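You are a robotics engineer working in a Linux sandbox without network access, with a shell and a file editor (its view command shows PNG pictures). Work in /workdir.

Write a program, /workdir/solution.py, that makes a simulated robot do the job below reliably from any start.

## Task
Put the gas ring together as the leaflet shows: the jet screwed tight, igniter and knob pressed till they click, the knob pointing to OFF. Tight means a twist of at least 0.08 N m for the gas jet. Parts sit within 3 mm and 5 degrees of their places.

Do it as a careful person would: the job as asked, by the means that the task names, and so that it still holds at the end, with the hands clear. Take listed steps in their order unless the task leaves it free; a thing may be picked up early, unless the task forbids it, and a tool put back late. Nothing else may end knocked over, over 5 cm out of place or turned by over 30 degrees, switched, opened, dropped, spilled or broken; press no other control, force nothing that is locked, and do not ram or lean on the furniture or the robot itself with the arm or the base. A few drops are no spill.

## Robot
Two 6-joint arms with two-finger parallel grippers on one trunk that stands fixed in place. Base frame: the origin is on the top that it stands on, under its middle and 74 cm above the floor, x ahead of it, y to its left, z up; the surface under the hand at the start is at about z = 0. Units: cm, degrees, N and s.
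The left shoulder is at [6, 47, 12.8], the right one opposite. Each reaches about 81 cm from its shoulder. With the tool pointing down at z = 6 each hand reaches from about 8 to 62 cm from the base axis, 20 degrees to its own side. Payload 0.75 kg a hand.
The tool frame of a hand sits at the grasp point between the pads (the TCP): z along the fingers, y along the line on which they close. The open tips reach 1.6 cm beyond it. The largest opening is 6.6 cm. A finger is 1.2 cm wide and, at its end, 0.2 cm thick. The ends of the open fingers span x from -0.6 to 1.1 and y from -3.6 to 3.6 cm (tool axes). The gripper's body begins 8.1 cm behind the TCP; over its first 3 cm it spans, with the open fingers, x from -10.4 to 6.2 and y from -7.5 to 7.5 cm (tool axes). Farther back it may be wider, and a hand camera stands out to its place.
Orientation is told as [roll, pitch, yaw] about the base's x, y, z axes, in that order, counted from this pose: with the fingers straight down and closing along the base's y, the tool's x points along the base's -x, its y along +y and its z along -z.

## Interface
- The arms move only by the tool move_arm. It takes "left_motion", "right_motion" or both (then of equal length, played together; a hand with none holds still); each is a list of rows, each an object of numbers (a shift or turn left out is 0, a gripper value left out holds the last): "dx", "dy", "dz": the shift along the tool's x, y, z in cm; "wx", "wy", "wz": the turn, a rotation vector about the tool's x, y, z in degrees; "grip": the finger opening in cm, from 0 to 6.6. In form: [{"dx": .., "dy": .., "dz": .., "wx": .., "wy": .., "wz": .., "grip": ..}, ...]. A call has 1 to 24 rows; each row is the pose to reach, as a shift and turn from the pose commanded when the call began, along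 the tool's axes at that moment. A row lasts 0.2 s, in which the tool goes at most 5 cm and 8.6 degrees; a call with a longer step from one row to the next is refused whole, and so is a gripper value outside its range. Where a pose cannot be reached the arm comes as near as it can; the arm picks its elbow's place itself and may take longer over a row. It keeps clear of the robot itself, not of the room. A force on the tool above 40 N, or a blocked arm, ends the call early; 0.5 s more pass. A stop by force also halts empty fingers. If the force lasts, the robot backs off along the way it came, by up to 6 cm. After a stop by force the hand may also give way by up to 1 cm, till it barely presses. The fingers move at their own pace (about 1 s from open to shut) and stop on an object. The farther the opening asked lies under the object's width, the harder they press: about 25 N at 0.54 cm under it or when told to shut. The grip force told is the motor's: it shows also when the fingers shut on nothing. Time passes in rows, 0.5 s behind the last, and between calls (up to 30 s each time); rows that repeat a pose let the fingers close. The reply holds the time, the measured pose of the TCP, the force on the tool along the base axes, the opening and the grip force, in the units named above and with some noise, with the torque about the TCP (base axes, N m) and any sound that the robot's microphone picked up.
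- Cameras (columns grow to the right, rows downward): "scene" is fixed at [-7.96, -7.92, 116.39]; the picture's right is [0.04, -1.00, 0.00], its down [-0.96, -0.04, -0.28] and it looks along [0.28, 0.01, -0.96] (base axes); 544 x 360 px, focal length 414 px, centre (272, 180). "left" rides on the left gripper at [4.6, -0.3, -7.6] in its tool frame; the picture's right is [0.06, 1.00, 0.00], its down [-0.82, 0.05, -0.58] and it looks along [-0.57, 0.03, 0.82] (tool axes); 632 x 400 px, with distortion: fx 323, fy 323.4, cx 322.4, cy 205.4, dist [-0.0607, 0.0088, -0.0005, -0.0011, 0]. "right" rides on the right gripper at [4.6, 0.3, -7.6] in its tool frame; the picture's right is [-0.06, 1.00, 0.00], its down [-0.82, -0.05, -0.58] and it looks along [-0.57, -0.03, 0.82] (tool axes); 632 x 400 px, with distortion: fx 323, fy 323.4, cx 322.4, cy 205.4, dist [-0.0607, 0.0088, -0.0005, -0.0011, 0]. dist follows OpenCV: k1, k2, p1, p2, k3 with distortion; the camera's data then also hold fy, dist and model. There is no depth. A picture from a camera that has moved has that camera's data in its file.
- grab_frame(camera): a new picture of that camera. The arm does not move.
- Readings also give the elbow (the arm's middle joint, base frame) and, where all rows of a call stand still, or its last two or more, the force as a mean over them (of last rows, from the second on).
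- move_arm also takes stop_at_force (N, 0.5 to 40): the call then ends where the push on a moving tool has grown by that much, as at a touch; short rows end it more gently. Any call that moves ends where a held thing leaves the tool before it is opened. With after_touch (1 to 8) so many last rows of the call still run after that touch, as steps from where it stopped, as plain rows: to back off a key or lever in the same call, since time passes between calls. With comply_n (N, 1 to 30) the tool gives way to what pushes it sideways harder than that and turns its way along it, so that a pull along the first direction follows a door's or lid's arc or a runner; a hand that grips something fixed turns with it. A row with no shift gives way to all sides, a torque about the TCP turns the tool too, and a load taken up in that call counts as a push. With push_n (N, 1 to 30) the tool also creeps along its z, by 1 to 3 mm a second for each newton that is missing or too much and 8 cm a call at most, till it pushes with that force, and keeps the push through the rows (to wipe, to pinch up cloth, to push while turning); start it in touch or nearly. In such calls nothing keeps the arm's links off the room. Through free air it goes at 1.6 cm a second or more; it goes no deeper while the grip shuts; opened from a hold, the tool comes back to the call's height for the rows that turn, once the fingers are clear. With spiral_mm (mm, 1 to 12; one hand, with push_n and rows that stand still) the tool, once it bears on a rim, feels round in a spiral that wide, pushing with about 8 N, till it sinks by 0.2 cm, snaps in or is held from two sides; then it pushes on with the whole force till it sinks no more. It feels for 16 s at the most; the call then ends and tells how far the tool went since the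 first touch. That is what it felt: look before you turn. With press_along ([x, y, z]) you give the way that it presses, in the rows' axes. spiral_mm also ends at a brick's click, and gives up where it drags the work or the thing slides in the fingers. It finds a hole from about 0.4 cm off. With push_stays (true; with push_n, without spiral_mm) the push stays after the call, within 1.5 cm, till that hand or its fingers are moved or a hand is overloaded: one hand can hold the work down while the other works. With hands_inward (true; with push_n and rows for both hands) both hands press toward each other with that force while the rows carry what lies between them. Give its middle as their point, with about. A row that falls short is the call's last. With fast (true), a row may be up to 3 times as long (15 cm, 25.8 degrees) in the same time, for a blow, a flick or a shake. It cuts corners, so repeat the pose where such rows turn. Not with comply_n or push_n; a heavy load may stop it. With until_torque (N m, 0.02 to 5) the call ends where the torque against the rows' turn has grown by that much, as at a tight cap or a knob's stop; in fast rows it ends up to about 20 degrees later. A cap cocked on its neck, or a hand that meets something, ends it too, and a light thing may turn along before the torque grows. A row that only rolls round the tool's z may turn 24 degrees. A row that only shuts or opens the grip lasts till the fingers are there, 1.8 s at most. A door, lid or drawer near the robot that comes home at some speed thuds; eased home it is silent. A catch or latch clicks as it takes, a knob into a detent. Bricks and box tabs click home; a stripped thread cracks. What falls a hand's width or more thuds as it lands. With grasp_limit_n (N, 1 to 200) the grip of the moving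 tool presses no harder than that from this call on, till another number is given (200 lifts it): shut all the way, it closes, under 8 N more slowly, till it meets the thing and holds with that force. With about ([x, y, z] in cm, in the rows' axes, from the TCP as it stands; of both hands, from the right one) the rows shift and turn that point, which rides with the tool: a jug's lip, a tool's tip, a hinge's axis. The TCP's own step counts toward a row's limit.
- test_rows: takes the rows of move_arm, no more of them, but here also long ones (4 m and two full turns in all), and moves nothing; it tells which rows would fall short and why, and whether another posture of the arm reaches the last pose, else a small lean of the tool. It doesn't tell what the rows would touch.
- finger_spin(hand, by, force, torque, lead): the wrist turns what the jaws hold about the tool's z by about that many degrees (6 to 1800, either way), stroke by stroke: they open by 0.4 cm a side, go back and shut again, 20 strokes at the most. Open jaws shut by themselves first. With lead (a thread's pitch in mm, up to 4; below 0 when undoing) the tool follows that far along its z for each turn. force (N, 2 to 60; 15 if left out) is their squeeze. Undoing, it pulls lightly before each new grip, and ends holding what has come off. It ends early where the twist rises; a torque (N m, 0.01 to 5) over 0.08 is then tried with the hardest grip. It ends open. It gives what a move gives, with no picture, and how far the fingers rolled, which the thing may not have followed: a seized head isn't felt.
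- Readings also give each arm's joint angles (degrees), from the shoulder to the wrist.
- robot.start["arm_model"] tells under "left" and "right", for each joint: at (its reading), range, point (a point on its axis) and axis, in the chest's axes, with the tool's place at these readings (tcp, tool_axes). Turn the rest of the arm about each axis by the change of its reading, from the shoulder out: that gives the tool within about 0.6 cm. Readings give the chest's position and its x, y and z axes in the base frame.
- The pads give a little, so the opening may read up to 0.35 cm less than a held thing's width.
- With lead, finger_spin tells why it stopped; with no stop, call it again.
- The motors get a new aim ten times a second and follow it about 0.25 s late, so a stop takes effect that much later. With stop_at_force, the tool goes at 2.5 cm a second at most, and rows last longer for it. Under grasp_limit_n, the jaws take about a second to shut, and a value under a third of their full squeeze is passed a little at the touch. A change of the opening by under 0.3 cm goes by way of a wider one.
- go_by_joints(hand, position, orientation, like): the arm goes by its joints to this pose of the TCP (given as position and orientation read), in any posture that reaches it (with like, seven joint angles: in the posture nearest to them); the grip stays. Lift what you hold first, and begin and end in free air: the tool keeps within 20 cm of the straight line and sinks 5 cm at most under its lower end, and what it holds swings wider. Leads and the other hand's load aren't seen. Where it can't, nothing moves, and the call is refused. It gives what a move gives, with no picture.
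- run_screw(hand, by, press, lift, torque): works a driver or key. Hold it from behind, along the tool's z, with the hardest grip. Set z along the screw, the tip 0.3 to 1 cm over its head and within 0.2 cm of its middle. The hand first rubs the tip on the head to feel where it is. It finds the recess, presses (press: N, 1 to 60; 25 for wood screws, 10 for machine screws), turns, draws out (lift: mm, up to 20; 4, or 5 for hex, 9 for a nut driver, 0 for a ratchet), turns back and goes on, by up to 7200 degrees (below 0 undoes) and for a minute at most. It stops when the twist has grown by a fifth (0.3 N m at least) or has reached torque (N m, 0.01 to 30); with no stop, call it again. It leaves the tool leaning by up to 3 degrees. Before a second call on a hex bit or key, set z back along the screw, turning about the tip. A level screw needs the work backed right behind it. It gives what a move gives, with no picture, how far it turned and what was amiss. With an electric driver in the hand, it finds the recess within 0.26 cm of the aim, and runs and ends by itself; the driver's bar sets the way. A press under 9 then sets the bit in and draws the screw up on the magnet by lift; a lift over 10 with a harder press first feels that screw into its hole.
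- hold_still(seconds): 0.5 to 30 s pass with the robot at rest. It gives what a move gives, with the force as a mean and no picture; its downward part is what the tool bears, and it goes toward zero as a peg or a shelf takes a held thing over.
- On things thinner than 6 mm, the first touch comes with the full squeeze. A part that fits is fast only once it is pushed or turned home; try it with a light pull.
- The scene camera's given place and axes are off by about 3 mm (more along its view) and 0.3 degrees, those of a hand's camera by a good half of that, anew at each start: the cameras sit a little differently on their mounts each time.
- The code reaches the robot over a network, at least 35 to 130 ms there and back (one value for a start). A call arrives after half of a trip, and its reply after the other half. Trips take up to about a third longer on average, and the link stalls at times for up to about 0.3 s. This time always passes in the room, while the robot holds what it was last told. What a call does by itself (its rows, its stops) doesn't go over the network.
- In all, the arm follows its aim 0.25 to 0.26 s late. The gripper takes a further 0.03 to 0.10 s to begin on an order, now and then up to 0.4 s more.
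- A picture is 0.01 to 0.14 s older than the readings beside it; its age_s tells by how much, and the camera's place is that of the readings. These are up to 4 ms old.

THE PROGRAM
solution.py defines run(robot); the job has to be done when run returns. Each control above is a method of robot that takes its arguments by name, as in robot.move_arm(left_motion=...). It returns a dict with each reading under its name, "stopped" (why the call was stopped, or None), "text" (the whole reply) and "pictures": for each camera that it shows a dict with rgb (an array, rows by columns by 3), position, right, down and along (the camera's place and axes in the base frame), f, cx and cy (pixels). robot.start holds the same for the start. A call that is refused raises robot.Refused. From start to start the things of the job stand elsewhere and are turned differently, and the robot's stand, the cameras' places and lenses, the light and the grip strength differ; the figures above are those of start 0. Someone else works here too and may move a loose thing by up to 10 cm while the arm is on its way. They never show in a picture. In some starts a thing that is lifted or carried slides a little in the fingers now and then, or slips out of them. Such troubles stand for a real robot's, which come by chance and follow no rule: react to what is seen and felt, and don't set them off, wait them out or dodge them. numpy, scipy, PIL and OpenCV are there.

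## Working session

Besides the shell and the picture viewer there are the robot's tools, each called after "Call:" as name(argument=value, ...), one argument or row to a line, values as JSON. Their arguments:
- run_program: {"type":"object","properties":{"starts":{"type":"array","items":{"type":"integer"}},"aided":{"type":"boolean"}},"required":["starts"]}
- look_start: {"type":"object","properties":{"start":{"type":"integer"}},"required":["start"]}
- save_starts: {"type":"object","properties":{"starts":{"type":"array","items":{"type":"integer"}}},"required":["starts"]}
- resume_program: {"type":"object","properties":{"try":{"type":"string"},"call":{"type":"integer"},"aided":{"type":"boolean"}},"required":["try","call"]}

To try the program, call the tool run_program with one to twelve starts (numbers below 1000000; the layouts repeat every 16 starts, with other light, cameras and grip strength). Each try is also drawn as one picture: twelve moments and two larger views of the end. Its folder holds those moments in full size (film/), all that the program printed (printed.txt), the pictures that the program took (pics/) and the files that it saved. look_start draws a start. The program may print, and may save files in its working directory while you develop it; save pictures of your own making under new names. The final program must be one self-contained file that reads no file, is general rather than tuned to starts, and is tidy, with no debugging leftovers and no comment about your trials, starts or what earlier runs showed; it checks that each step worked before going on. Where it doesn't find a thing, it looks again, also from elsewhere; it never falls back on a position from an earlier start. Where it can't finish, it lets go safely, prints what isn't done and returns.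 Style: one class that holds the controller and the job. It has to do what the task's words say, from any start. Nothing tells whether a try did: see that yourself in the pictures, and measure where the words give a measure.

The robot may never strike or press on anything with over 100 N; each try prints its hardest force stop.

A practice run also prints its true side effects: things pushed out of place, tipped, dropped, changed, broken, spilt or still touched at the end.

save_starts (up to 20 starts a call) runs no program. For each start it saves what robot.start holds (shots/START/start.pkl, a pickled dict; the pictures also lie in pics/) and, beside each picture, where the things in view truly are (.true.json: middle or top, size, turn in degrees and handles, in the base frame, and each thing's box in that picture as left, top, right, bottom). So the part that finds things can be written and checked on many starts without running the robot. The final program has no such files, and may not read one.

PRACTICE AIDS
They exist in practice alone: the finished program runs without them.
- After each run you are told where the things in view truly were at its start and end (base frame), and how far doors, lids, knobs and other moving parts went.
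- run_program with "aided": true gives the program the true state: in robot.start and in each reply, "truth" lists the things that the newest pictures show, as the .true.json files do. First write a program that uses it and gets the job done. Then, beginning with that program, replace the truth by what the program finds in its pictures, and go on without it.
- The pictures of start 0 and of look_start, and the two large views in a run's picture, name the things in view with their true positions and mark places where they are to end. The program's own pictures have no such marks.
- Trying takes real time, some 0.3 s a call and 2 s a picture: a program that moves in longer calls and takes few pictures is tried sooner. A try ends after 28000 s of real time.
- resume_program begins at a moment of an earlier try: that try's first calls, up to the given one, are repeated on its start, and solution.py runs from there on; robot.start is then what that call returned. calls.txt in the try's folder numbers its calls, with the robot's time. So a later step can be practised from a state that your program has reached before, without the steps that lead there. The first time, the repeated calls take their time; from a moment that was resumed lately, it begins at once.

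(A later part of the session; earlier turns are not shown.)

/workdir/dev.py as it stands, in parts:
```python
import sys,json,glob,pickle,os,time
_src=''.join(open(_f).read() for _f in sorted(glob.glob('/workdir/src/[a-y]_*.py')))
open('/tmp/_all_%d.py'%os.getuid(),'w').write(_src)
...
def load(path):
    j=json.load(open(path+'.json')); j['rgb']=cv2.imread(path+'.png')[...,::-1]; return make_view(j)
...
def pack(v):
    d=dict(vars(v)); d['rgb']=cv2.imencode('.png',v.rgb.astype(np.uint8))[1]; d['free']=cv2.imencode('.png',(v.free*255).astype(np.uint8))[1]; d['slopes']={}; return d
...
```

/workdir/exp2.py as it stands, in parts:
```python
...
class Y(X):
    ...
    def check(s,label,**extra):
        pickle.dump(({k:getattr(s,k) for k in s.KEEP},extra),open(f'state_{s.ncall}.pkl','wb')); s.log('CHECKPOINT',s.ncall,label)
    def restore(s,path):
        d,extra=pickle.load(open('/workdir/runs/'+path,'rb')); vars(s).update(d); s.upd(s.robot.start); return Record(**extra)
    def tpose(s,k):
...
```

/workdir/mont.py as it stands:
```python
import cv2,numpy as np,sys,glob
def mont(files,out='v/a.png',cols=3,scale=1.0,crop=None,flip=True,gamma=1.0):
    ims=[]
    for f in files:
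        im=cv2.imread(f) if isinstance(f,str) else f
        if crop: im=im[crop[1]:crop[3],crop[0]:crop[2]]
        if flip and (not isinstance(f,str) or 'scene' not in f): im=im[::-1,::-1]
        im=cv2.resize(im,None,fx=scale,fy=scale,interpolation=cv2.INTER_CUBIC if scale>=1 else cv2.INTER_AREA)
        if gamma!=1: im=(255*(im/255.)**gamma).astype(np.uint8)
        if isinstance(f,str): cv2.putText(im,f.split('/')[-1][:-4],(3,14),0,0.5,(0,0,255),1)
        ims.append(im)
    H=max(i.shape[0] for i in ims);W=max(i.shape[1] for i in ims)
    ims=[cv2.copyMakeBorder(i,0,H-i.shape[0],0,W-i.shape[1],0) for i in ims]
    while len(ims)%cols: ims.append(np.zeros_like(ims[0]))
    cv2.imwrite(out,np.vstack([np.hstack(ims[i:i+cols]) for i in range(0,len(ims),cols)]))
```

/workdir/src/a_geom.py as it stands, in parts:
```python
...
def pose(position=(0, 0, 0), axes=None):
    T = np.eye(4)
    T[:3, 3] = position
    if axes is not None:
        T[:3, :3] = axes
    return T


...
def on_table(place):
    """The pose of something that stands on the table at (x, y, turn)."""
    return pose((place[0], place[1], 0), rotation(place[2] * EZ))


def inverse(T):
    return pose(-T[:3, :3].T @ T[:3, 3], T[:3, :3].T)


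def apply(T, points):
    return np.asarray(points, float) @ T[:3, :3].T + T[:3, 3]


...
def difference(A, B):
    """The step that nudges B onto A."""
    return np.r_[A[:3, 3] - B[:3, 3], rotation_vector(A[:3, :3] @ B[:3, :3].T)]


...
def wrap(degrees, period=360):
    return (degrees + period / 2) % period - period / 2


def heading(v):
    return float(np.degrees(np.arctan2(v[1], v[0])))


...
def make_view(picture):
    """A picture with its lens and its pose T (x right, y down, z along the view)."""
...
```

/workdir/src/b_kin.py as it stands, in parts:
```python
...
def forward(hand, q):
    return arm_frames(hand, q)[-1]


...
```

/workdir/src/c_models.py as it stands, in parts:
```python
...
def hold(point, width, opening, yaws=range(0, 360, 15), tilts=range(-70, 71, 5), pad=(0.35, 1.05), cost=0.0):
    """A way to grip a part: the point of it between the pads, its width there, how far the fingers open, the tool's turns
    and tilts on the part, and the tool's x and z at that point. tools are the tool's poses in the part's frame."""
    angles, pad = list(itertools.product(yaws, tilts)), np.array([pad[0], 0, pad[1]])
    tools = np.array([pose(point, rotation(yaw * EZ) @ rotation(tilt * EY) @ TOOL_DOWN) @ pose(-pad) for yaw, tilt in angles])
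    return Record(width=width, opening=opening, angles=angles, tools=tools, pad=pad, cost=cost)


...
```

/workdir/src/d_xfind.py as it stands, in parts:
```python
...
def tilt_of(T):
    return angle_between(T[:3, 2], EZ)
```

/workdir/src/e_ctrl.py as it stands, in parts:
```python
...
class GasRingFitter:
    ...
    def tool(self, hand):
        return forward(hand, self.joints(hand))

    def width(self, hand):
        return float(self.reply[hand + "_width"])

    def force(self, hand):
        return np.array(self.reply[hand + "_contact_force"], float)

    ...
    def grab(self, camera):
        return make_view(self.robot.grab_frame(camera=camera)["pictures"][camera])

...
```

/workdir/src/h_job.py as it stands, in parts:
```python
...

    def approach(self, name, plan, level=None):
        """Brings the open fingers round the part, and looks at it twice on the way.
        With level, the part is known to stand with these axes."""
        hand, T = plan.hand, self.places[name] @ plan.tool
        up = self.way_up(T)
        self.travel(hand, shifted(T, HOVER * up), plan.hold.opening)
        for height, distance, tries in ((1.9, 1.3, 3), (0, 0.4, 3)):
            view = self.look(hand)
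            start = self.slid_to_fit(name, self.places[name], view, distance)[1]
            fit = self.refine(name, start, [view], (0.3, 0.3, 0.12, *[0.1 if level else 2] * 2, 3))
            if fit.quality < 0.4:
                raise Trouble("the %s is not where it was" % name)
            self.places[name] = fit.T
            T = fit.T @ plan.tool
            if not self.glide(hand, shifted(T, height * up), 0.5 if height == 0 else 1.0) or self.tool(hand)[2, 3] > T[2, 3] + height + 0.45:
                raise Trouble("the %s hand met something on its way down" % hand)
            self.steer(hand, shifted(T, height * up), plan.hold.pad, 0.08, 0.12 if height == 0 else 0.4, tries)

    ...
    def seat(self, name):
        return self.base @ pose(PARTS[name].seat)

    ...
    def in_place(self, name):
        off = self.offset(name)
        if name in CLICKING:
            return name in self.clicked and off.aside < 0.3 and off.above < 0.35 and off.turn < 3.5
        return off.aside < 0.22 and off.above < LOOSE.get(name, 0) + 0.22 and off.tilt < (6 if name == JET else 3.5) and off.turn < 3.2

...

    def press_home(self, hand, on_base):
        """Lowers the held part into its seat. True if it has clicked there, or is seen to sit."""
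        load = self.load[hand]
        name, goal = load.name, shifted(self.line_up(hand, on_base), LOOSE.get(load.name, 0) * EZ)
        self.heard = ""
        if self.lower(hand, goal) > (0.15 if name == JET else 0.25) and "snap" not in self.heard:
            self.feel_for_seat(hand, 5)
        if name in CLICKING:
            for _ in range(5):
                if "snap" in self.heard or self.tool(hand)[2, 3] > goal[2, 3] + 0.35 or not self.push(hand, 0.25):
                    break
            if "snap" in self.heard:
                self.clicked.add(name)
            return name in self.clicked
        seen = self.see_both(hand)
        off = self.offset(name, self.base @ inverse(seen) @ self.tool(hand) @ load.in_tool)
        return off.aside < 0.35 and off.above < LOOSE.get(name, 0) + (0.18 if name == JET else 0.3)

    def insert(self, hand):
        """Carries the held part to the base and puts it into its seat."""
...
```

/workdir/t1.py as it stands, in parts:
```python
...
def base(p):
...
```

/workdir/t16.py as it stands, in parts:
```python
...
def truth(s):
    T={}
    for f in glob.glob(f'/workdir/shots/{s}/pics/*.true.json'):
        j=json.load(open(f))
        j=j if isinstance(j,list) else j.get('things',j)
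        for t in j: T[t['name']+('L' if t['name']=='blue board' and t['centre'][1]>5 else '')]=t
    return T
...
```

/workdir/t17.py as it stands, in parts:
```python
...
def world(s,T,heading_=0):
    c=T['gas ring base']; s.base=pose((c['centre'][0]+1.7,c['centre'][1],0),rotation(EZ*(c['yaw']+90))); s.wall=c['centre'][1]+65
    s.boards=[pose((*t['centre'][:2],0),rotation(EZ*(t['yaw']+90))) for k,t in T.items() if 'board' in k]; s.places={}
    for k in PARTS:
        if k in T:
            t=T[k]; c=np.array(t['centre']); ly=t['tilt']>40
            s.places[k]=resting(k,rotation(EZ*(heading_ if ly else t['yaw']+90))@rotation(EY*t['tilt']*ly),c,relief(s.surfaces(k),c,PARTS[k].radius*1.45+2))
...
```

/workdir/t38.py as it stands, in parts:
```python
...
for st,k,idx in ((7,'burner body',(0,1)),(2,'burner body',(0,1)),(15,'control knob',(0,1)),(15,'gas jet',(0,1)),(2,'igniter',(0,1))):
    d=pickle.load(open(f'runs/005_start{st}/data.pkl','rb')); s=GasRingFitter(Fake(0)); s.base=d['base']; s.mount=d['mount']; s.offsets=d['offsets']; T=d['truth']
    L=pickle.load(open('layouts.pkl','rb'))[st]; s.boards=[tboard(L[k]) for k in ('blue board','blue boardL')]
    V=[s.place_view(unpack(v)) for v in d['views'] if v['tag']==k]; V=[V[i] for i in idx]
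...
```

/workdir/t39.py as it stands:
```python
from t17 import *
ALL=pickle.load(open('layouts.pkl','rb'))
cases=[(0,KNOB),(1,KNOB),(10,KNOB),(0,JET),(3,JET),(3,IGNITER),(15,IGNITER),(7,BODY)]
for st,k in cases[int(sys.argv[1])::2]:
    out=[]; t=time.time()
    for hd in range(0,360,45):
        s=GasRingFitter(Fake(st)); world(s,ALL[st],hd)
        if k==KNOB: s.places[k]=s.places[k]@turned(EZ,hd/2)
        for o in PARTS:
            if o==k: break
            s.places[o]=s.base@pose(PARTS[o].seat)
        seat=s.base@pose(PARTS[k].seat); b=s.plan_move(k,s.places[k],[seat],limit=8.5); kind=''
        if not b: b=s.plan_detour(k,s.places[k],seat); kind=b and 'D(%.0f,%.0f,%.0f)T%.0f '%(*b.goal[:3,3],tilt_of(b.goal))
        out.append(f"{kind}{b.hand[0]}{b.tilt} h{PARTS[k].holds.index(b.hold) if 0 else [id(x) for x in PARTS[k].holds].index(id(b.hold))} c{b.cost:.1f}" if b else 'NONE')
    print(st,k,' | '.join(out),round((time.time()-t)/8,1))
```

```bash
cd /workdir; sed -i 's/h{PARTS\[k\].holds.index(b.hold) if 0 else \[id(x) for x in PARTS\[k\].holds\].index(id(b.hold))}/h{[id(x) for x in PARTS[k].holds+DETOUR_HOLDS.get(k,[])].index(id(b.hold))}/' t39.py
cat > exp.py <<'E'
import sys; sys.path.insert(0,'/workdir')
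from dev import *
import copy,traceback
def f2(v): return '['+' '.join('%.2f'%x for x in np.ravel(v))+']'
class X(GasRingFitter):
    KEEP='offsets mount command command_known pushed lenses busy base wall boards places load fitted clicked missed ncall truth'.split()
    def __init__(s,robot):
        s.f=open('log.txt','w'); s.views=[]; s.truth={}; s.tag=''; s.ncall=0; s.t0=time.time(); s.upd(robot.start); super().__init__(robot)
    def log(s,*a): print(*a,file=s.f,flush=True)
    def upd(s,r):
        for t in r.get('truth') or []: s.truth[t['name']+('L' if t['name']=='blue board' and t['centre'][1]>5 else '')]=t
    def note(s,r):
        s.ncall+=1; s.upd(r)
        ex=[l[:230] for l in r['text'].split('\n') if not l.startswith(('left_','right_','right j','left j','chest','time','stops so','hardest','truth'))]
        if ex: s.log('    #%d t=%.1f'%(s.ncall,r['time_s']),ex)
        return super().note(r)
    def grab(s,camera):
        s.ncall+=1; r=s.robot.grab_frame(camera=camera); s.upd(r); s.inview=[t['name'] for t in r.get('truth') or []]; return make_view(r['pictures'][camera])
    def look(s,h):
        v=super().look(h); v.tag=s.tag; v.call=s.ncall; v.truth=copy.deepcopy(s.truth); v.inview=s.inview
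        v.state=pickle.dumps(dict(base=s.base,places=s.places,fitted=s.fitted,boards=s.boards,load={k:l and (l.name,l.in_tool,l.hold.pad,l.hold.width) for k,l in s.load.items()}))
        s.views.append(pack(v)); s.last=v; return v
    def save(s):
        for v in s.views: v['tool']=forward(v['hand'],v['angles']+s.offsets[v['hand']]); v['T']=v['tool']@s.mount[v['hand']]
        pickle.dump(dict(views=s.views,base=s.base,truth=s.truth,offsets=s.offsets,mount=s.mount),open('data.pkl','wb'))
    def true_base(s):
        c=s.truth['gas ring base']; return on_table((c['centre'][0],c['centre'][1],c['yaw']+90))@pose((1.7,0,0))
    def check(s,label):
        pickle.dump({k:getattr(s,k) for k in s.KEEP},open(f'state_{s.ncall}.pkl','wb')); s.log('CHECKPOINT',s.ncall,label,'t=%.0f real=%.0f'%(s.reply['time_s'],time.time()-s.t0))
    def restore(s,path):
        vars(s).update(pickle.load(open('/workdir/runs/'+path,'rb'))); s.upd(s.robot.start)
    def err(s,k,T):
        t=s.truth.get(k)
        if not t or T is None: return ''
        return 'err%s T%.0f/%s'%(f2(apply(T,PARTS[k].middle)-t['centre']),tilt_of(T),t['tilt'])+('' if PARTS[k].round else ' y%.0f'%wrap(heading(T[:2,0])-t['yaw']-90,90 if k==SUPPORT else 360))
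    def rel(s,k):
        if k not in s.truth or 'gas ring base' not in s.truth: return ''
        t=s.truth[k]; c=s.truth['gas ring base']
        return 'TRUE %s y%s t%s'%(f2(apply(inverse(s.true_base()),t['centre'])-PARTS[k].middle-PARTS[k].seat),t['yaw']-c['yaw'],t['tilt'])
    def off(s,k,T=None):
        o=inverse(s.seat(k))@(s.places[k] if T is None else T); return 'SEEN %s y%.1f t%.1f'%(f2(apply(o,PARTS[k].middle)-PARTS[k].middle),heading(o[:2,0]),tilt_of(o))
    def st(s,h): return '#%d F%s w%.2f'%(s.ncall,f2(s.force(h)),s.width(h))
    # wrappers
    def attempt(s,step,*a):
        s.trouble0=s.trouble; s.trouble=None; r=super().attempt(step,*a)
        if s.trouble: s.log('!! TROUBLE in',step.__name__,'#%d'%s.ncall,s.trouble[:200])
        s.trouble=s.trouble or s.trouble0; return r
    def calibrate(s):
        s.tag='calib'; super().calibrate()
        if s.truth: s.log('calib',f2(difference(s.base,s.true_base())))
    def survey(s):
        s.tag='survey'; super().survey(); s.log('survey: wall-base %.1f boards %d'%(s.wall-s.base[1,3],len(s.boards)),'missing',[k for k in PARTS if k not in s.places])
        for k,T in s.places.items(): s.log('   ',k,f2(T[:3,3]),s.err(k,T))
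    def assemble(s,k):
        s.check(k); return super().assemble(k)
    def locate(s,k):
        s.tag='locate '+k; super().locate(k); s.log('located',k,'#%d'%s.ncall,f2(s.places[k][:3,3]),s.err(k,s.places[k]))
    def examine(s,k,g,views):
        T=super().examine(k,g,views)
        if T is None: s.log('  examine failed',k,'#%d'%s.ncall,len(views),f2(g[:3,3]),s.err(k,g))
        return T
    def search(s,k,*a):
        n=s.ncall; T=super().search(k,*a); s.log('  search',k,'#%d-%d'%(n,s.ncall),T is not None and f2(T[:3,3]),s.err(k,T)); return T
    def refine(s,k,*a,**kw):
        s.fit=super().refine(k,*a,**kw); return s.fit
    def approach(s,k,plan,*a):
        s.tag='approach '+k; s.log('approach',k,plan.hand,'tilt',plan.tilt,'cost %.1f'%plan.cost,'pad',plan.hold.pad[[0,2]],'goal',f2(plan.goal[:3,3]),'T%.0f'%tilt_of(plan.goal),'real=%.0f'%(time.time()-s.t0))
        try: super().approach(k,plan,*a)
        finally: s.log('  down q%.2f'%s.fit.quality,s.err(k,s.places[k]),'miss',f2(difference(s.tool(plan.hand),s.places[k]@plan.tool)),s.st(plan.hand))
    def measure_load(s,h,v):
        l=s.load[h]; old=l.in_tool; s.tag='held '+l.name
        try: return super().measure_load(h,v)
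        finally: s.log('  load q%.2f s%.2f'%(s.fit.quality,s.fit.share),f2(difference(l.in_tool@pose(PARTS[l.name].middle),old@pose(PARTS[l.name].middle))),s.err(l.name,v.tool@l.in_tool),s.st(h))
    def measure_base(s,v):
        old=s.base; T=super().measure_base(v); s.log('     base',T is not None and f2(difference(T,old))); return T
    def see_both(s,h):
        seen=super().see_both(h); l=s.load[h]; s.log('     ',s.off(l.name,s.base@inverse(seen)@s.tool(h)@l.in_tool),s.rel(l.name)); return seen
    def line_up(s,h,ob):
        g=super().line_up(h,ob); l=s.load[h]; s.log('  lined up',f2(difference(s.tool(h)@l.in_tool,g@l.in_tool)),s.st(h)); return g
    def lower(s,h,g):
        r=super().lower(h,g); l=s.load[h]; s.log('  lowered %.2f'%r,f2(difference(s.tool(h)@l.in_tool,g@l.in_tool)),s.st(h),s.rel(l.name)); return r
    def feel_for_seat(s,h,f):
        T=s.tool(h); super().feel_for_seat(h,f); s.log('  SPIRAL',f2(difference(s.tool(h),T)),s.st(h),s.rel(s.load[h].name))
    def press_home(s,h,ob):
        r=super().press_home(h,ob); s.log('  press_home',r,s.st(h)); return r
    def inspect(s,k,views):
        try: super().inspect(k,views)
        finally: s.log('INSPECT',k,'#%d q%.2f'%(s.ncall,s.fit.quality),s.off(k),s.rel(k),s.in_place(k))
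def dev_run(robot,state=None,upto=None):
    s=X(robot)
    try:
        if state:
            s.restore(state); s.get_ready=lambda: True
            asm=s.assemble; s.assemble=lambda k: k in s.fitted or asm(k)
        if upto:
            asm2=s.assemble; s.assemble=lambda k: list(PARTS).index(k)<=list(PARTS).index(upto) and asm2(k)
        s.run()
    except Exception: s.log(traceback.format_exc()); print(traceback.format_exc()[-600:])
    finally:
        s.log('END t=%.0f real=%.0f calls %d'%(s.reply['time_s'],time.time()-s.t0,s.ncall),s.fitted); s.save()
E
cat > solution.py <<'E'
import sys; sys.path.insert(0,'/workdir')
from exp import *
def run(robot): dev_run(robot)
E
python -c "import exp"; (python t39.py 0 > /tmp/o0.txt 2>&1 &) ; python t39.py 1 2>&1 | tail; sleep 5; cat /tmp/o0.txt
```

```text
1 control knob D(20,-1,6)T0 l35 h1 c4.4 | D(20,-1,6)T0 l30 h0 c1.8 | D(19,10,0)T0 l40 h1 c4.5 | NONE | NONE | D(20,-1,6)T0 l30 h2 c3.8 | NONE | D(19,10,0)T0 l40 h1 c4.9 9.5
0 gas jet D(24,-1,6)T20 l-85 h2 c4.7 | NONE | D(25,-1,6)T20 l80 h1 c2.7 | D(25,-1,6)T20 l80 h2 c4.6 | D(24,-1,6)T20 l85 h2 c5.5 | D(25,-1,7)T90 l105 h2 c5.2 | l45 h1 c6.4 | D(24,-1,6)T20 l-85 h2 c4.7 12.5
3 igniter NONE | D(25,2,6)T90 l80 h2 c2.8 | D(25,4,6)T0 l60 h2 c8.1 | D(25,2,6)T90 l75 h2 c2.7 | NONE | D(24,5,6)T90 l-105 h2 c4.4 | D(24,5,6)T90 l-90 h2 c1.8 | D(24,5,6)T90 l-105 h2 c2.7 10.4
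7 burner body r-30 h0 c1.5 | r-25 h0 c1.0 | r-15 h0 c0.5 | r20 h0 c1.1 | r20 h0 c0.9 | r35 h0 c3.2 | r-30 h0 c1.6 | r-30 h0 c1.5 0.2
0 control knob l20 h0 c1.2 | D(25,-1,6)T0 l30 h0 c1.8 | D(25,-1,6)T0 l20 h0 c0.8 | D(25,-1,6)T0 l20 h0 c0.8 | D(25,-1,6)T0 l15 h0 c0.5 | D(25,-1,6)T0 l15 h0 c0.5 | D(25,-1,6)T0 l15 h0 c0.5 | D(25,-1,6)T0 l15 h0 c0.6 4.4
10 control knob l30 h0 c4.9 | l20 h0 c1.1 | l10 h0 c0.3 | l5 h0 c0.1 | l5 h0 c0.1 | l10 h0 c0.2 | l20 h0 c1.0 | l30 h0 c4.6 0.4
3 gas jet D(25,4,7)T90 l-140 h2 c2.3 | D(25,4,7)T90 l-140 h2 c2.3 | D(25,4,7)T90 l-140 h2 c2.4 | D(25,4,7)T90 l135 h2 c2.4 | D(25,4,7)T90 l135 h2 c2.4 | D(25,4,7)T90 l135 h2 c2.4 | D(25,4,7)T90 l-140 h2 c2.4 | D(25,4,7)T90 l-140 h2 c2.3 15.2
15 igniter l50 h1 c7.2 | l-50 h1 c6.0 | l50 h1 c6.4 | D(23,12,6)T90 l90 h2 c1.6 | D(23,12,6)T90 l90 h2 c1.8 | D(23,12,6)T90 l90 h2 c1.6 | D(23,12,6)T90 l90 h2 c1.6 | D(23,13,6)T0 l-65 h2 c8.6 3.8
d))} c{b.cost:.1f}" if b else 'NONE')
                                                                                    ^^^^^^^^^^^^^^^^^^^^^^^^^^^^^^^^^^^^^^^^^^^^^^^^^
ValueError: 140689678103648 is not in list
```

Call:
run_program(
  starts=[2,9],
  aided=true,
)

```text
start 2: the program ran to its end; ended at 7963 s after 4232 calls; force stops 0; side effects: none; picture: runs/026_start2/film.png
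truly, at the start (base frame, cm): gas ring base middle [35.0, 4.0, 3.8], turned -90.0 degrees; drip bowl middle [48.7, -36.3, 1.9], turned 149.0 degrees; burner body middle [28.7, -31.5, 2.7], turned -65.0 degrees; flame crown middle [19.1, -21.1, 1.3], turned 148.0 degrees; burner cover middle [22.0, -40.8, 0.7], turned -102.0 degrees; pan support middle [34.4, 39.1, 3.4], turned 126.0 degrees; gas jet middle [15.7, 24.0, 0.9], turned -134.0 degrees; igniter middle [30.8, 19.3, 1.7], turned -6.0 degrees; control knob middle [17.4, 13.1, 1.2], turned 66.0 degrees; blue board middle [37.1, -28.2, 0.5], turned -72.0 degrees; leaflet middle [60.5, 4.0, 13.3], turned -90.0 degrees; blue board middle [33.9, 34.4, 1.0], turned -106.0 degrees
truly, at the end (base frame, cm): gas ring base middle [35.0, 4.0, 3.8], turned -90.0 degrees; drip bowl middle [36.7, 4.1, 5.5], turned -90.0 degrees; flame crown middle [36.7, 3.9, 8.1], turned 179.0 degrees; burner cover middle [36.7, 3.9, 8.8], turned 106.0 degrees; pan support middle [34.4, 39.1, 3.4], turned 126.0 degrees; control knob middle [17.4, 13.1, 1.2], turned 66.0 degrees; blue board middle [33.9, 34.4, 1.0], turned -106.0 degrees; blue board middle [37.1, -28.2, 0.5], turned -72.0 degrees
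Not fitted: burner cover, pan support, control knob (the burner cover was not found).

start 9: the program ran to its end; ended at 5994 s after 3024 calls; force stops 0; side effects: none; picture: runs/026_start9/film.png
truly, at the start (base frame, cm): gas ring base middle [35.0, -6.0, 3.8], turned -90.0 degrees; drip bowl middle [45.1, -46.2, 1.9], turned 129.0 degrees; burner body middle [25.4, -26.9, 2.7], turned 12.0 degrees; flame crown middle [9.6, -14.6, 0.7], turned 157.0 degrees; burner cover middle [20.4, -40.9, 0.9], turned 11.0 degrees; pan support middle [43.6, 26.2, 3.4], turned -16.0 degrees; control knob middle [25.6, 34.8, 2.2], turned 53.0 degrees; blue board middle [37.2, -35.9, 0.5], turned -77.0 degrees; blue board middle [36.8, 24.6, 1.0], turned -100.0 degrees; leaflet middle [60.5, -6.0, 13.3], turned -90.0 degrees
truly, at the end (base frame, cm): gas ring base middle [34.8, -6.4, 3.8], turned -90.0 degrees; drip bowl middle [36.5, -6.3, 5.5], turned -89.0 degrees; flame crown middle [36.5, -6.3, 8.1], turned 119.0 degrees; burner cover middle [36.6, -6.3, 8.8], turned -8.0 degrees; pan support middle [43.6, 26.2, 3.4], turned -16.0 degrees; control knob middle [25.6, 34.8, 2.2], turned 53.0 degrees; blue board middle [37.2, -35.9, 0.5], turned -77.0 degrees; blue board middle [36.8, 24.6, 1.0], turned -100.0 degrees; leaflet middle [60.5, -6.0, 13.3], turned -90.0 degrees
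Not fitted: burner cover, pan support, control knob (the burner cover was not found).
```

```bash
cd /workdir; head -150 runs/026_start2/log.txt | cut -c1-220
```

```text
calib [-0.40 -0.16 0.00 0.00 0.00 -0.09]
survey: wall-base 63.4 boards 2 missing []
    pan support [33.91 38.74 1.19] err[-0.50 -0.35 0.03] T0/0 y-0
    drip bowl [48.04 -36.49 0.93] err[-0.67 -0.19 -0.16] T1/0 y0
    flame crown [18.70 -21.06 0.59] err[-0.52 0.08 -0.11] T12/13
    burner cover [21.63 -40.84 0.25] err[-0.33 -0.05 0.24] T3/0
    burner body [28.02 -31.43 0.90] err[-0.65 0.02 -0.11] T2/0
    control knob [16.90 13.04 0.15] err[-0.49 -0.05 0.10] T1/0 y0
    gas jet [15.11 23.77 -0.00] err[-0.58 -0.23 -0.07] T1/0
    igniter [30.32 18.88 -0.08] err[-0.51 -0.44 -0.10] T1/0
CHECKPOINT 67 gas jet t=130 real=160
located gas jet #72 [15.28 23.93 -0.02] err[-0.42 -0.08 -0.09] T1/0
approach gas jet left tilt 0 cost 0.9 pad [0.   1.05] goal [36.30 3.84 5.62] T0 real=187
  down q0.63 err[-0.35 -0.11 -0.14] T1/0 miss [-0.00 -0.07 -0.11 -0.14 0.01 -0.01] #81 F[1.50 -2.40 -0.80] w3.41
  load q0.77 s0.90 [0.11 0.00 -0.05 -0.57 1.16 0.01] err[-0.37 -0.12 -0.00] T1/1 #84 F[0.30 -0.40 -2.40] w1.60
  load q0.62 s0.76 [-0.05 -0.00 0.08 0.20 -0.16 -0.01] err[-0.31 -0.18 -0.01] T1/1 #86 F[0.20 0.30 0.10] w1.60
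     base [0.11 0.04 0.04 0.13 -0.05 0.12]
      SEEN [0.15 0.09 3.05] y29.9 t0.7 TRUE [0.20 0.00 3.05] y-14.0 t1
  load q0.65 s0.78 [0.02 0.00 -0.04 0.09 1.05 -0.01] err[-0.33 -0.18 0.02] T1/0 #93 F[1.70 -2.40 -1.70] w1.60
     base [-0.03 0.02 0.05 0.13 -0.10 0.01]
      SEEN [-0.03 0.01 1.51] y29.8 t1.1 TRUE [-0.10 0.00 1.55] y-14.0 t0
  lined up [-0.11 0.07 1.14 1.30 1.03 -0.01] #101 F[0.20 -1.10 -1.70] w1.60
  lowered 0.20 [0.07 -0.04 0.20 -0.13 -0.22 0.07] #103 F[1.70 -1.20 4.80] w1.60 TRUE [0.00 -0.10 0.65] y-14.0 t2
    #104 t=211.4 ['the left tool went since the first touch: [-0.01, 0.08, -0.27]', 'stopped in row 2 (left hand): it sank and bears again, or is held from two sides; the commanded pose is now the measured one']
  SPIRAL [-0.01 0.08 -0.27 -1.24 -1.76 0.13] #104 F[0.20 -0.10 2.50] w1.59 TRUE [0.00 0.00 0.35] y-16.0 t0
  load q0.67 s0.83 [0.05 0.00 -0.03 0.15 3.09 -0.02] err[-0.29 -0.14 0.05] T1/0 #105 F[0.20 -0.10 2.50] w1.59
     base [0.00 0.03 0.07 0.05 -0.03 0.04]
      SEEN [0.05 0.04 0.32] y30.2 t0.8 TRUE [0.00 0.00 0.35] y-16.0 t0
  press_home True #105 F[0.20 -0.10 2.50] w1.59
     base [0.02 -0.01 0.04 0.11 -0.08 -0.03]
INSPECT gas jet #109 q0.82 SEEN [0.03 -0.03 0.31] y30.2 t0.9 TRUE [0.00 0.00 0.35] y-16.0 t0 True
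approach gas jet left tilt 0 cost 0.2 pad [0.   1.05] goal [36.38 3.87 5.93] T0 real=247
  down q0.77 err[-0.24 -0.14 -0.01] T0/0 miss [0.07 0.01 -0.00 -0.23 -0.41 0.12] #115 F[-0.30 0.30 0.90] w3.40
    #116 t=281.1 ['fingers rolled: 536.0', 'strokes: 6', 'stopped: the twist at the wrist rose to the torque asked for']
    #117 t=293.0 ['fingers rolled: 0.0', 'strokes: 2', 'stopped: the twist at the wrist rose to the torque asked for']
     base [-0.03 0.07 0.07 -0.19 0.19 -0.08]
INSPECT gas jet #120 q0.69 SEEN [0.03 0.04 0.11] y-0.0 t1.1 TRUE [0.00 0.00 0.25] y176.0 t0 True
CHECKPOINT 120 drip bowl t=295 real=328
located drip bowl #125 [48.03 -36.62 1.00] err[-0.67 -0.31 -0.08] T0/0 y-0
approach drip bowl right tilt -15 cost 1.3 pad [0.35 1.05] goal [36.37 3.96 4.57] T0 real=337
  down q0.57 err[-0.72 -0.30 -0.17] T0/0 y-1 miss [0.03 0.00 0.04 -0.15 -0.16 -0.13] #133 F[0.20 0.00 1.10] w5.60
  load q0.29 s0.33 [-0.02 0.00 0.01 -0.00 0.19 -0.78] err[-0.68 -0.28 -0.16] T1/1 y-0 #136 F[-0.60 0.60 -4.10] w3.88
    #137 t=321.0 ['heard: thud', 'stopped in row 10 (right hand): the held thing left the tool; the commanded pose is now the measured one']
!! TROUBLE in try_part #137 the drip bowl slipped out of the fingers
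  examine failed drip bowl #142 2 [33.66 -29.60 2.91] err[-7.38 5.26 1.78] T19/0 y103
located drip bowl #146 [40.63 -35.01 0.98] err[-0.66 -0.21 -0.10] T0/0 y-0
approach drip bowl right tilt -15 cost 1.5 pad [0.35 1.05] goal [36.37 3.96 4.57] T0 real=368
  down q0.52 err[-0.73 -0.29 -0.16] T0/0 y-1 miss [-0.02 -0.00 -0.16 0.10 0.23 0.25] #157 F[1.20 0.80 -1.10] w5.60
  load q0.51 s0.78 [-0.05 0.01 -0.01 0.21 0.17 0.54] err[-0.75 -0.30 -0.11] T1/0 y-1 #160 F[0.30 0.50 -3.90] w3.95
  load q0.50 s0.80 [-0.04 0.03 0.00 0.14 0.25 -0.41] err[-0.43 -0.18 -0.04] T0/0 y-1 #162 F[-3.00 -5.30 -2.00] w3.95
     base False
!! TROUBLE in try_part #162 the base does not show
  load q0.09 s0.06 [0.00 0.00 0.00 0.00 0.00 0.00] err[-0.62 -0.25 0.58] T0/1 y-2 #165 F[-3.10 -0.80 -1.20] w3.95
!! TROUBLE in set_down #165 the drip bowl does not show between the fingers
  load q0.10 s0.11 [0.00 0.00 0.00 0.00 0.00 0.00] err[-0.68 -0.28 0.57] T0/1 y-2 #167 F[0.20 0.70 0.30] w3.95
!! TROUBLE in set_down #167 the drip bowl does not show between the fingers
  lowered 3.67 [0.36 0.09 3.67 0.27 -1.10 0.04] #175 F[-2.50 -1.20 9.70] w3.95 TRUE [8.40 -33.60 -3.49] y-58.0 t0
located drip bowl #182 [44.50 -29.84 0.99] err[-0.60 -0.23 -0.10] T0/0 y0
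approach drip bowl right tilt -15 cost 1.5 pad [0.35 1.05] goal [36.37 3.96 4.57] T0 real=450
  down q0.59 err[-0.62 -0.31 -0.15] T0/0 y-1 miss [-0.04 -0.00 -0.08 -0.29 -0.13 0.10] #191 F[0.40 -0.20 1.70] w5.62
  load q0.53 s0.78 [0.04 0.01 0.01 0.26 -0.24 0.81] err[-0.61 -0.24 -0.10] T0/0 y-2 #194 F[-0.60 0.40 -3.50] w3.94
  load q0.52 s0.76 [-0.01 0.01 -0.00 -0.05 0.08 -0.62] err[-0.42 -0.15 -0.05] T0/0 y-1 #196 F[-3.00 -5.50 -2.60] w3.94
     base False
!! TROUBLE in try_part #196 the base does not show
  load q0.52 s0.74 [0.01 -0.01 -0.00 0.07 -0.08 0.65] err[-0.63 -0.28 -0.06] T1/1 y-2 #199 F[-1.90 -1.30 -1.10] w3.94
  lowered 0.57 [0.31 -0.01 0.57 0.39 -0.87 0.11] #203 F[-2.80 -1.60 13.40] w3.94 TRUE [8.70 -33.60 -3.49] y-57.0 t0
located drip bowl #210 [44.90 -29.85 0.97] err[-0.60 -0.25 -0.12] T0/0 y0
approach drip bowl right tilt -15 cost 2.8 pad [0.35 1.05] goal [36.37 3.96 4.57] T0 real=501
  down q0.58 err[-0.61 -0.29 -0.18] T0/0 y-1 miss [-0.04 0.02 -0.01 0.14 0.17 0.36] #217 F[-0.80 0.60 1.30] w5.60
  load q0.46 s0.74 [-0.06 0.01 -0.02 -0.01 -0.01 -0.71] err[-0.62 -0.30 -0.11] T0/0 y-0 #220 F[0.40 -0.30 -4.20] w3.95
  load q0.51 s0.78 [0.02 -0.01 -0.00 -0.03 -0.11 0.12] err[-0.35 -0.18 -0.10] T0/0 y-0 #222 F[-3.30 -5.00 -2.80] w3.95
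     base False
!! TROUBLE in try_part #222 the base does not show
  load q0.20 s0.27 [-0.10 0.00 0.00 -0.26 0.61 -0.83] err[-0.58 -0.28 -0.05] T0/0 y1 #225 F[-2.10 -1.80 -0.70] w3.95
  lowered 0.66 [0.03 0.12 0.66 0.18 -0.17 0.05] #228 F[-0.50 0.70 5.40] w3.95 TRUE [8.80 -33.40 -3.49] y-58.0 t0
located drip bowl #235 [44.85 -29.61 0.98] err[-0.64 -0.21 -0.10] T0/0 y0
approach drip bowl right tilt -15 cost 3.0 pad [0.35 1.05] goal [36.37 3.96 4.57] T0 real=549
  down q0.60 err[-0.66 -0.34 -0.15] T0/0 y-1 miss [0.02 0.03 0.01 0.29 0.09 -0.04] #242 F[0.00 0.60 0.70] w5.61
  load q0.53 s0.77 [0.02 0.01 0.03 0.25 -0.16 0.83] err[-0.65 -0.24 -0.08] T0/0 y-2 #245 F[-0.10 0.20 -3.40] w3.94
  load q0.52 s0.73 [-0.01 0.01 -0.00 -0.03 0.06 -0.37] err[-0.32 -0.24 -0.10] T0/0 y-2 #247 F[-3.60 -6.40 -3.00] w3.94
     base False
!! TROUBLE in try_part #247 the base does not show
  load q0.29 s0.37 [0.06 -0.02 0.21 -0.56 -0.07 -1.50] err[-0.63 -0.27 -0.07] T1/0 y-2 #250 F[-2.60 -1.70 -1.00] w3.94
  lowered 0.58 [0.32 0.19 0.58 0.45 -0.87 -0.12] #254 F[-2.60 -1.70 11.30] w3.94 TRUE [9.10 -33.20 -3.49] y-57.0 t0
located drip bowl #261 [45.14 -29.48 0.96] err[-0.66 -0.28 -0.13] T0/0 y0
approach drip bowl right tilt -20 cost 2.6 pad [0.35 1.05] goal [36.37 3.96 4.57] T0 real=600
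  down q0.55 err[-0.63 -0.35 -0.14] T0/0 y-1 miss [-0.01 -0.02 -0.05 0.35 -0.03 -0.19] #270 F[-0.80 -0.30 1.20] w5.60
  load q0.54 s0.94 [-0.01 0.01 0.00 -0.04 -0.01 0.03] err[-0.58 -0.25 -0.08] T0/0 y-1 #273 F[0.50 0.50 -3.40] w3.90
  load q0.49 s0.75 [-0.14 0.04 0.03 0.34 0.72 -0.21] err[-0.47 -0.12 -0.03] T1/1 y-0 #275 F[-4.60 -5.10 -1.40] w3.90
     base False
!! TROUBLE in try_part #275 the base does not show
  load q0.48 s0.76 [0.13 -0.01 0.23 0.02 -0.27 0.01] err[-0.62 -0.12 -0.07] T1/1 y3 #278 F[-2.80 -0.50 -0.70] w3.89
  lowered 0.61 [0.23 0.25 0.61 0.67 -0.91 0.22] #282 F[-3.70 -1.50 11.30] w3.89 TRUE [9.30 -33.10 -3.49] y-60.0 t0
located drip bowl #289 [45.39 -29.40 0.95] err[-0.62 -0.30 -0.13] T0/0 y-1
approach drip bowl right tilt 20 cost 3.9 pad [0.35 1.05] goal [36.37 3.96 4.57] T0 real=651
  down q0.68 err[-0.65 -0.26 -0.18] T2/0 y1 miss [0.06 -0.03 -0.09 0.14 -0.31 -0.33] #298 F[-2.70 -0.90 8.90] w5.51
  load q0.21 s0.20 [-0.05 0.02 -0.01 1.74 0.52 0.70] err[-0.74 -0.24 -0.15] T1/1 y0 #301 F[0.30 0.00 -4.00] w3.93
  load q0.71 s0.87 [0.06 -0.03 0.03 -0.45 -0.76 0.32] err[-0.32 -0.21 -0.10] T1/1 y-0 #303 F[-2.60 -6.60 -2.10] w3.93
     base [-0.05 -0.14 -0.06 0.30 -0.02 -0.12]
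      SEEN [-0.01 0.17 3.76] y-0.1 t1.2 TRUE [0.00 0.20 3.81] y0.0 t1
  load q0.67 s0.77 [0.00 -0.01 -0.00 -0.11 -0.05 0.14] err[-0.31 -0.22 -0.13] T0/0 y-0 #306 F[2.20 5.60 -1.90] w3.93
     base False
!! TROUBLE in try_part #306 the base does not show
  load q0.66 s0.75 [-0.02 0.01 -0.01 0.12 0.22 -0.24] err[-0.69 -0.24 -0.14] T1/2 y-0 #309 F[-2.90 -2.10 -1.40] w3.93
  lowered 0.58 [0.32 0.07 0.59 0.46 -1.26 -0.49] #313 F[-1.80 0.40 8.40] w3.95 TRUE [9.70 -33.00 -3.49] y-60.0 t0
located drip bowl #320 [45.92 -29.22 0.94] err[-0.58 -0.31 -0.14] T0/0 y-0
approach drip bowl right tilt -15 cost 4.3 pad [0.35 1.05] goal [36.31 3.79 4.57] T0 real=711
  down q0.59 err[-0.64 -0.35 -0.15] T0/0 y-1 miss [-0.06 -0.03 -0.14 0.37 0.28 -0.28] #331 F[2.50 1.10 -1.40] w5.59
  load q0.23 s0.25 [-0.11 0.01 -0.02 -0.21 0.70 -1.87] err[-0.55 -0.32 -0.04] T1/1 y1 #334 F[0.70 1.00 -3.50] w3.95
  load q0.47 s0.80 [0.09 -0.00 -0.00 0.33 -0.49 1.09] err[-0.36 -0.23 -0.10] T1/1 y-0 #336 F[-3.00 -5.10 -2.20] w3.95
     base [0.11 0.00 -0.01 -0.24 -0.19 -0.11]
      SEEN [-0.17 -0.13 3.74] y-0.9 t0.7 TRUE [-0.10 0.00 3.81] y-1.0 t1
  load q0.47 s0.71 [0.01 -0.00 0.00 -0.05 -0.06 -0.18] err[-0.28 -0.15 -0.09] T0/0 y0 #338 F[-0.20 -0.20 -0.50] w3.95
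     base [-0.03 0.01 0.04 0.06 0.10 0.10]
      SEEN [0.09 0.01 2.01] y0.3 t0.4 TRUE [0.10 0.00 2.12] y0.0 t0
  lined up [-0.02 -0.04 1.62 -0.53 0.09 0.36] #341 F[0.60 1.60 -1.50] w3.95
  lowered 0.60 [0.16 0.11 0.60 0.19 -0.50 0.03] #344 F[2.00 4.20 -1.00] w3.95 TRUE [0.20 0.10 0.71] y0.0 t1
    #345 t=598.5 ['the right tool went since the first touch: [-0.24, -0.32, -0.01]']
  SPIRAL [-0.29 -0.36 -0.65 1.25 -0.91 0.35] #345 F[-2.80 -3.70 0.10] w3.95 TRUE [-0.10 -0.20 0.12] y1.0 t1
  load q0.28 s0.41 [-0.11 0.00 -0.03 -0.47 3.32 -1.99] err[-0.25 -0.12 -0.06] T1/1 y1 #346 F[-2.80 -3.70 0.10] w3.95
     base [-0.08 -0.08 0.07 -0.22 0.03 0.01]
      SEEN [0.03 -0.09 -0.02] y2.5 t1.2 TRUE [-0.10 -0.20 0.12] y1.0 t1
  press_home True #346 F[-2.80 -3.70 0.10] w3.95
     base [0.05 0.04 0.03 -0.03 -0.02 -0.01]
INSPECT drip bowl #350 q0.57 SEEN [0.03 -0.14 -0.03] y0.6 t0.3 TRUE [0.00 -0.10 0.12] y0.0 t0 True
CHECKPOINT 350 igniter t=602 real=798
located igniter #355 [30.47 19.21 0.14] err[-0.34 -0.08 0.12] T0/0
approach igniter left tilt 0 cost 0.0 pad [0.35 1.05] goal [32.66 3.82 4.66] T0 real=811
  down q0.79 err[-0.35 -0.06 0.12] T1/0 miss [0.02 -0.08 -0.06 -0.12 -0.20 -0.10] #366 F[1.70 -2.30 -0.30] w2.76
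  load q0.66 s0.77 [0.08 -0.00 0.04 -0.75 1.28 0.02] err[-0.42 -0.17 0.08] T1/0 #369 F[0.00 -0.60 -2.60] w0.86
  load q0.63 s0.73 [-0.00 0.01 0.00 0.14 -0.05 0.01] err[-0.27 -0.09 0.05] T0/1 #371 F[-2.50 4.20 -0.20] w0.86
     base [0.01 0.11 0.01 0.14 -0.17 0.38]
      SEEN [-0.04 -0.09 2.81] y44.5 t0.3 TRUE [-0.11 -0.20 2.76] y129.0 t1
  load q0.56 s0.71 [0.00 0.00 -0.01 -0.34 -0.14 0.02] err[-0.28 -0.14 0.08] T1/1 #373 F[0.40 -0.50 1.00] w0.86
     base [0.03 0.01 0.01 0.17 -0.20 0.02]
      SEEN [0.06 -0.00 1.39] y45.0 t0.3 TRUE [-0.01 -0.10 1.26] y129.0 t1
  lined up [-0.01 0.02 1.01 0.01 -0.19 0.22] #377 F[2.90 -4.50 0.80] w0.86
  lowered 0.63 [0.07 -0.04 0.63 -0.29 -0.26 -0.16] #378 F[-2.10 3.60 10.30] w0.86 TRUE [-0.01 -0.20 0.66] y129.0 t1
    #379 t=641.5 ['the left tool went since the first touch: [-0.01, 0.14, -0.63]', 'heard: snap', 'stopped in row 2 (left hand): it sank and bears again, or is held from two sides; the commanded pose is now the measured
  SPIRAL [-0.01 0.14 -0.62 0.61 0.54 0.01] #379 F[0.60 -1.20 2.60] w0.86 TRUE [-0.01 0.00 0.06] y130.0 t0
  press_home True #379 F[0.60 -1.20 2.60] w0.86
     base [-0.01 0.03 0.02 0.01 -0.06 -0.05]
INSPECT igniter #383 q0.79 SEEN [0.00 0.04 0.12] y44.8 t0.4 TRUE [-0.01 0.00 0.06] y129.0 t0 True
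CHECKPOINT 383 burner body t=645 real=869
located burner body #388 [28.04 -31.57 0.89] err[-0.65 -0.08 -0.12] T0/0
approach burner body right tilt -15 cost 0.8 pad [0.35 1.05] goal [36.34 3.92 4.57] T0 real=879
  down q0.74 err[-0.60 -0.13 -0.08] T0/0 miss [-0.01 -0.03 -0.06 -0.15 0.05 -0.15] #397 F[-0.10 -0.40 0.90] w6.61
  load q0.66 s0.84 [0.03 -0.00 -0.00 0.16 -0.07 -0.08] err[-0.61 -0.16 -0.07] T1/1 #400 F[-0.60 0.30 -2.90] w5.82
  load q0.68 s0.81 [0.03 -0.00 -0.04 -0.12 0.58 0.06] err[-0.36 -0.23 -0.06] T1/0 #402 F[-3.10 -4.80 -1.70] w5.82
     base [0.05 -0.11 0.03 -0.12 -0.09 -0.35]
```

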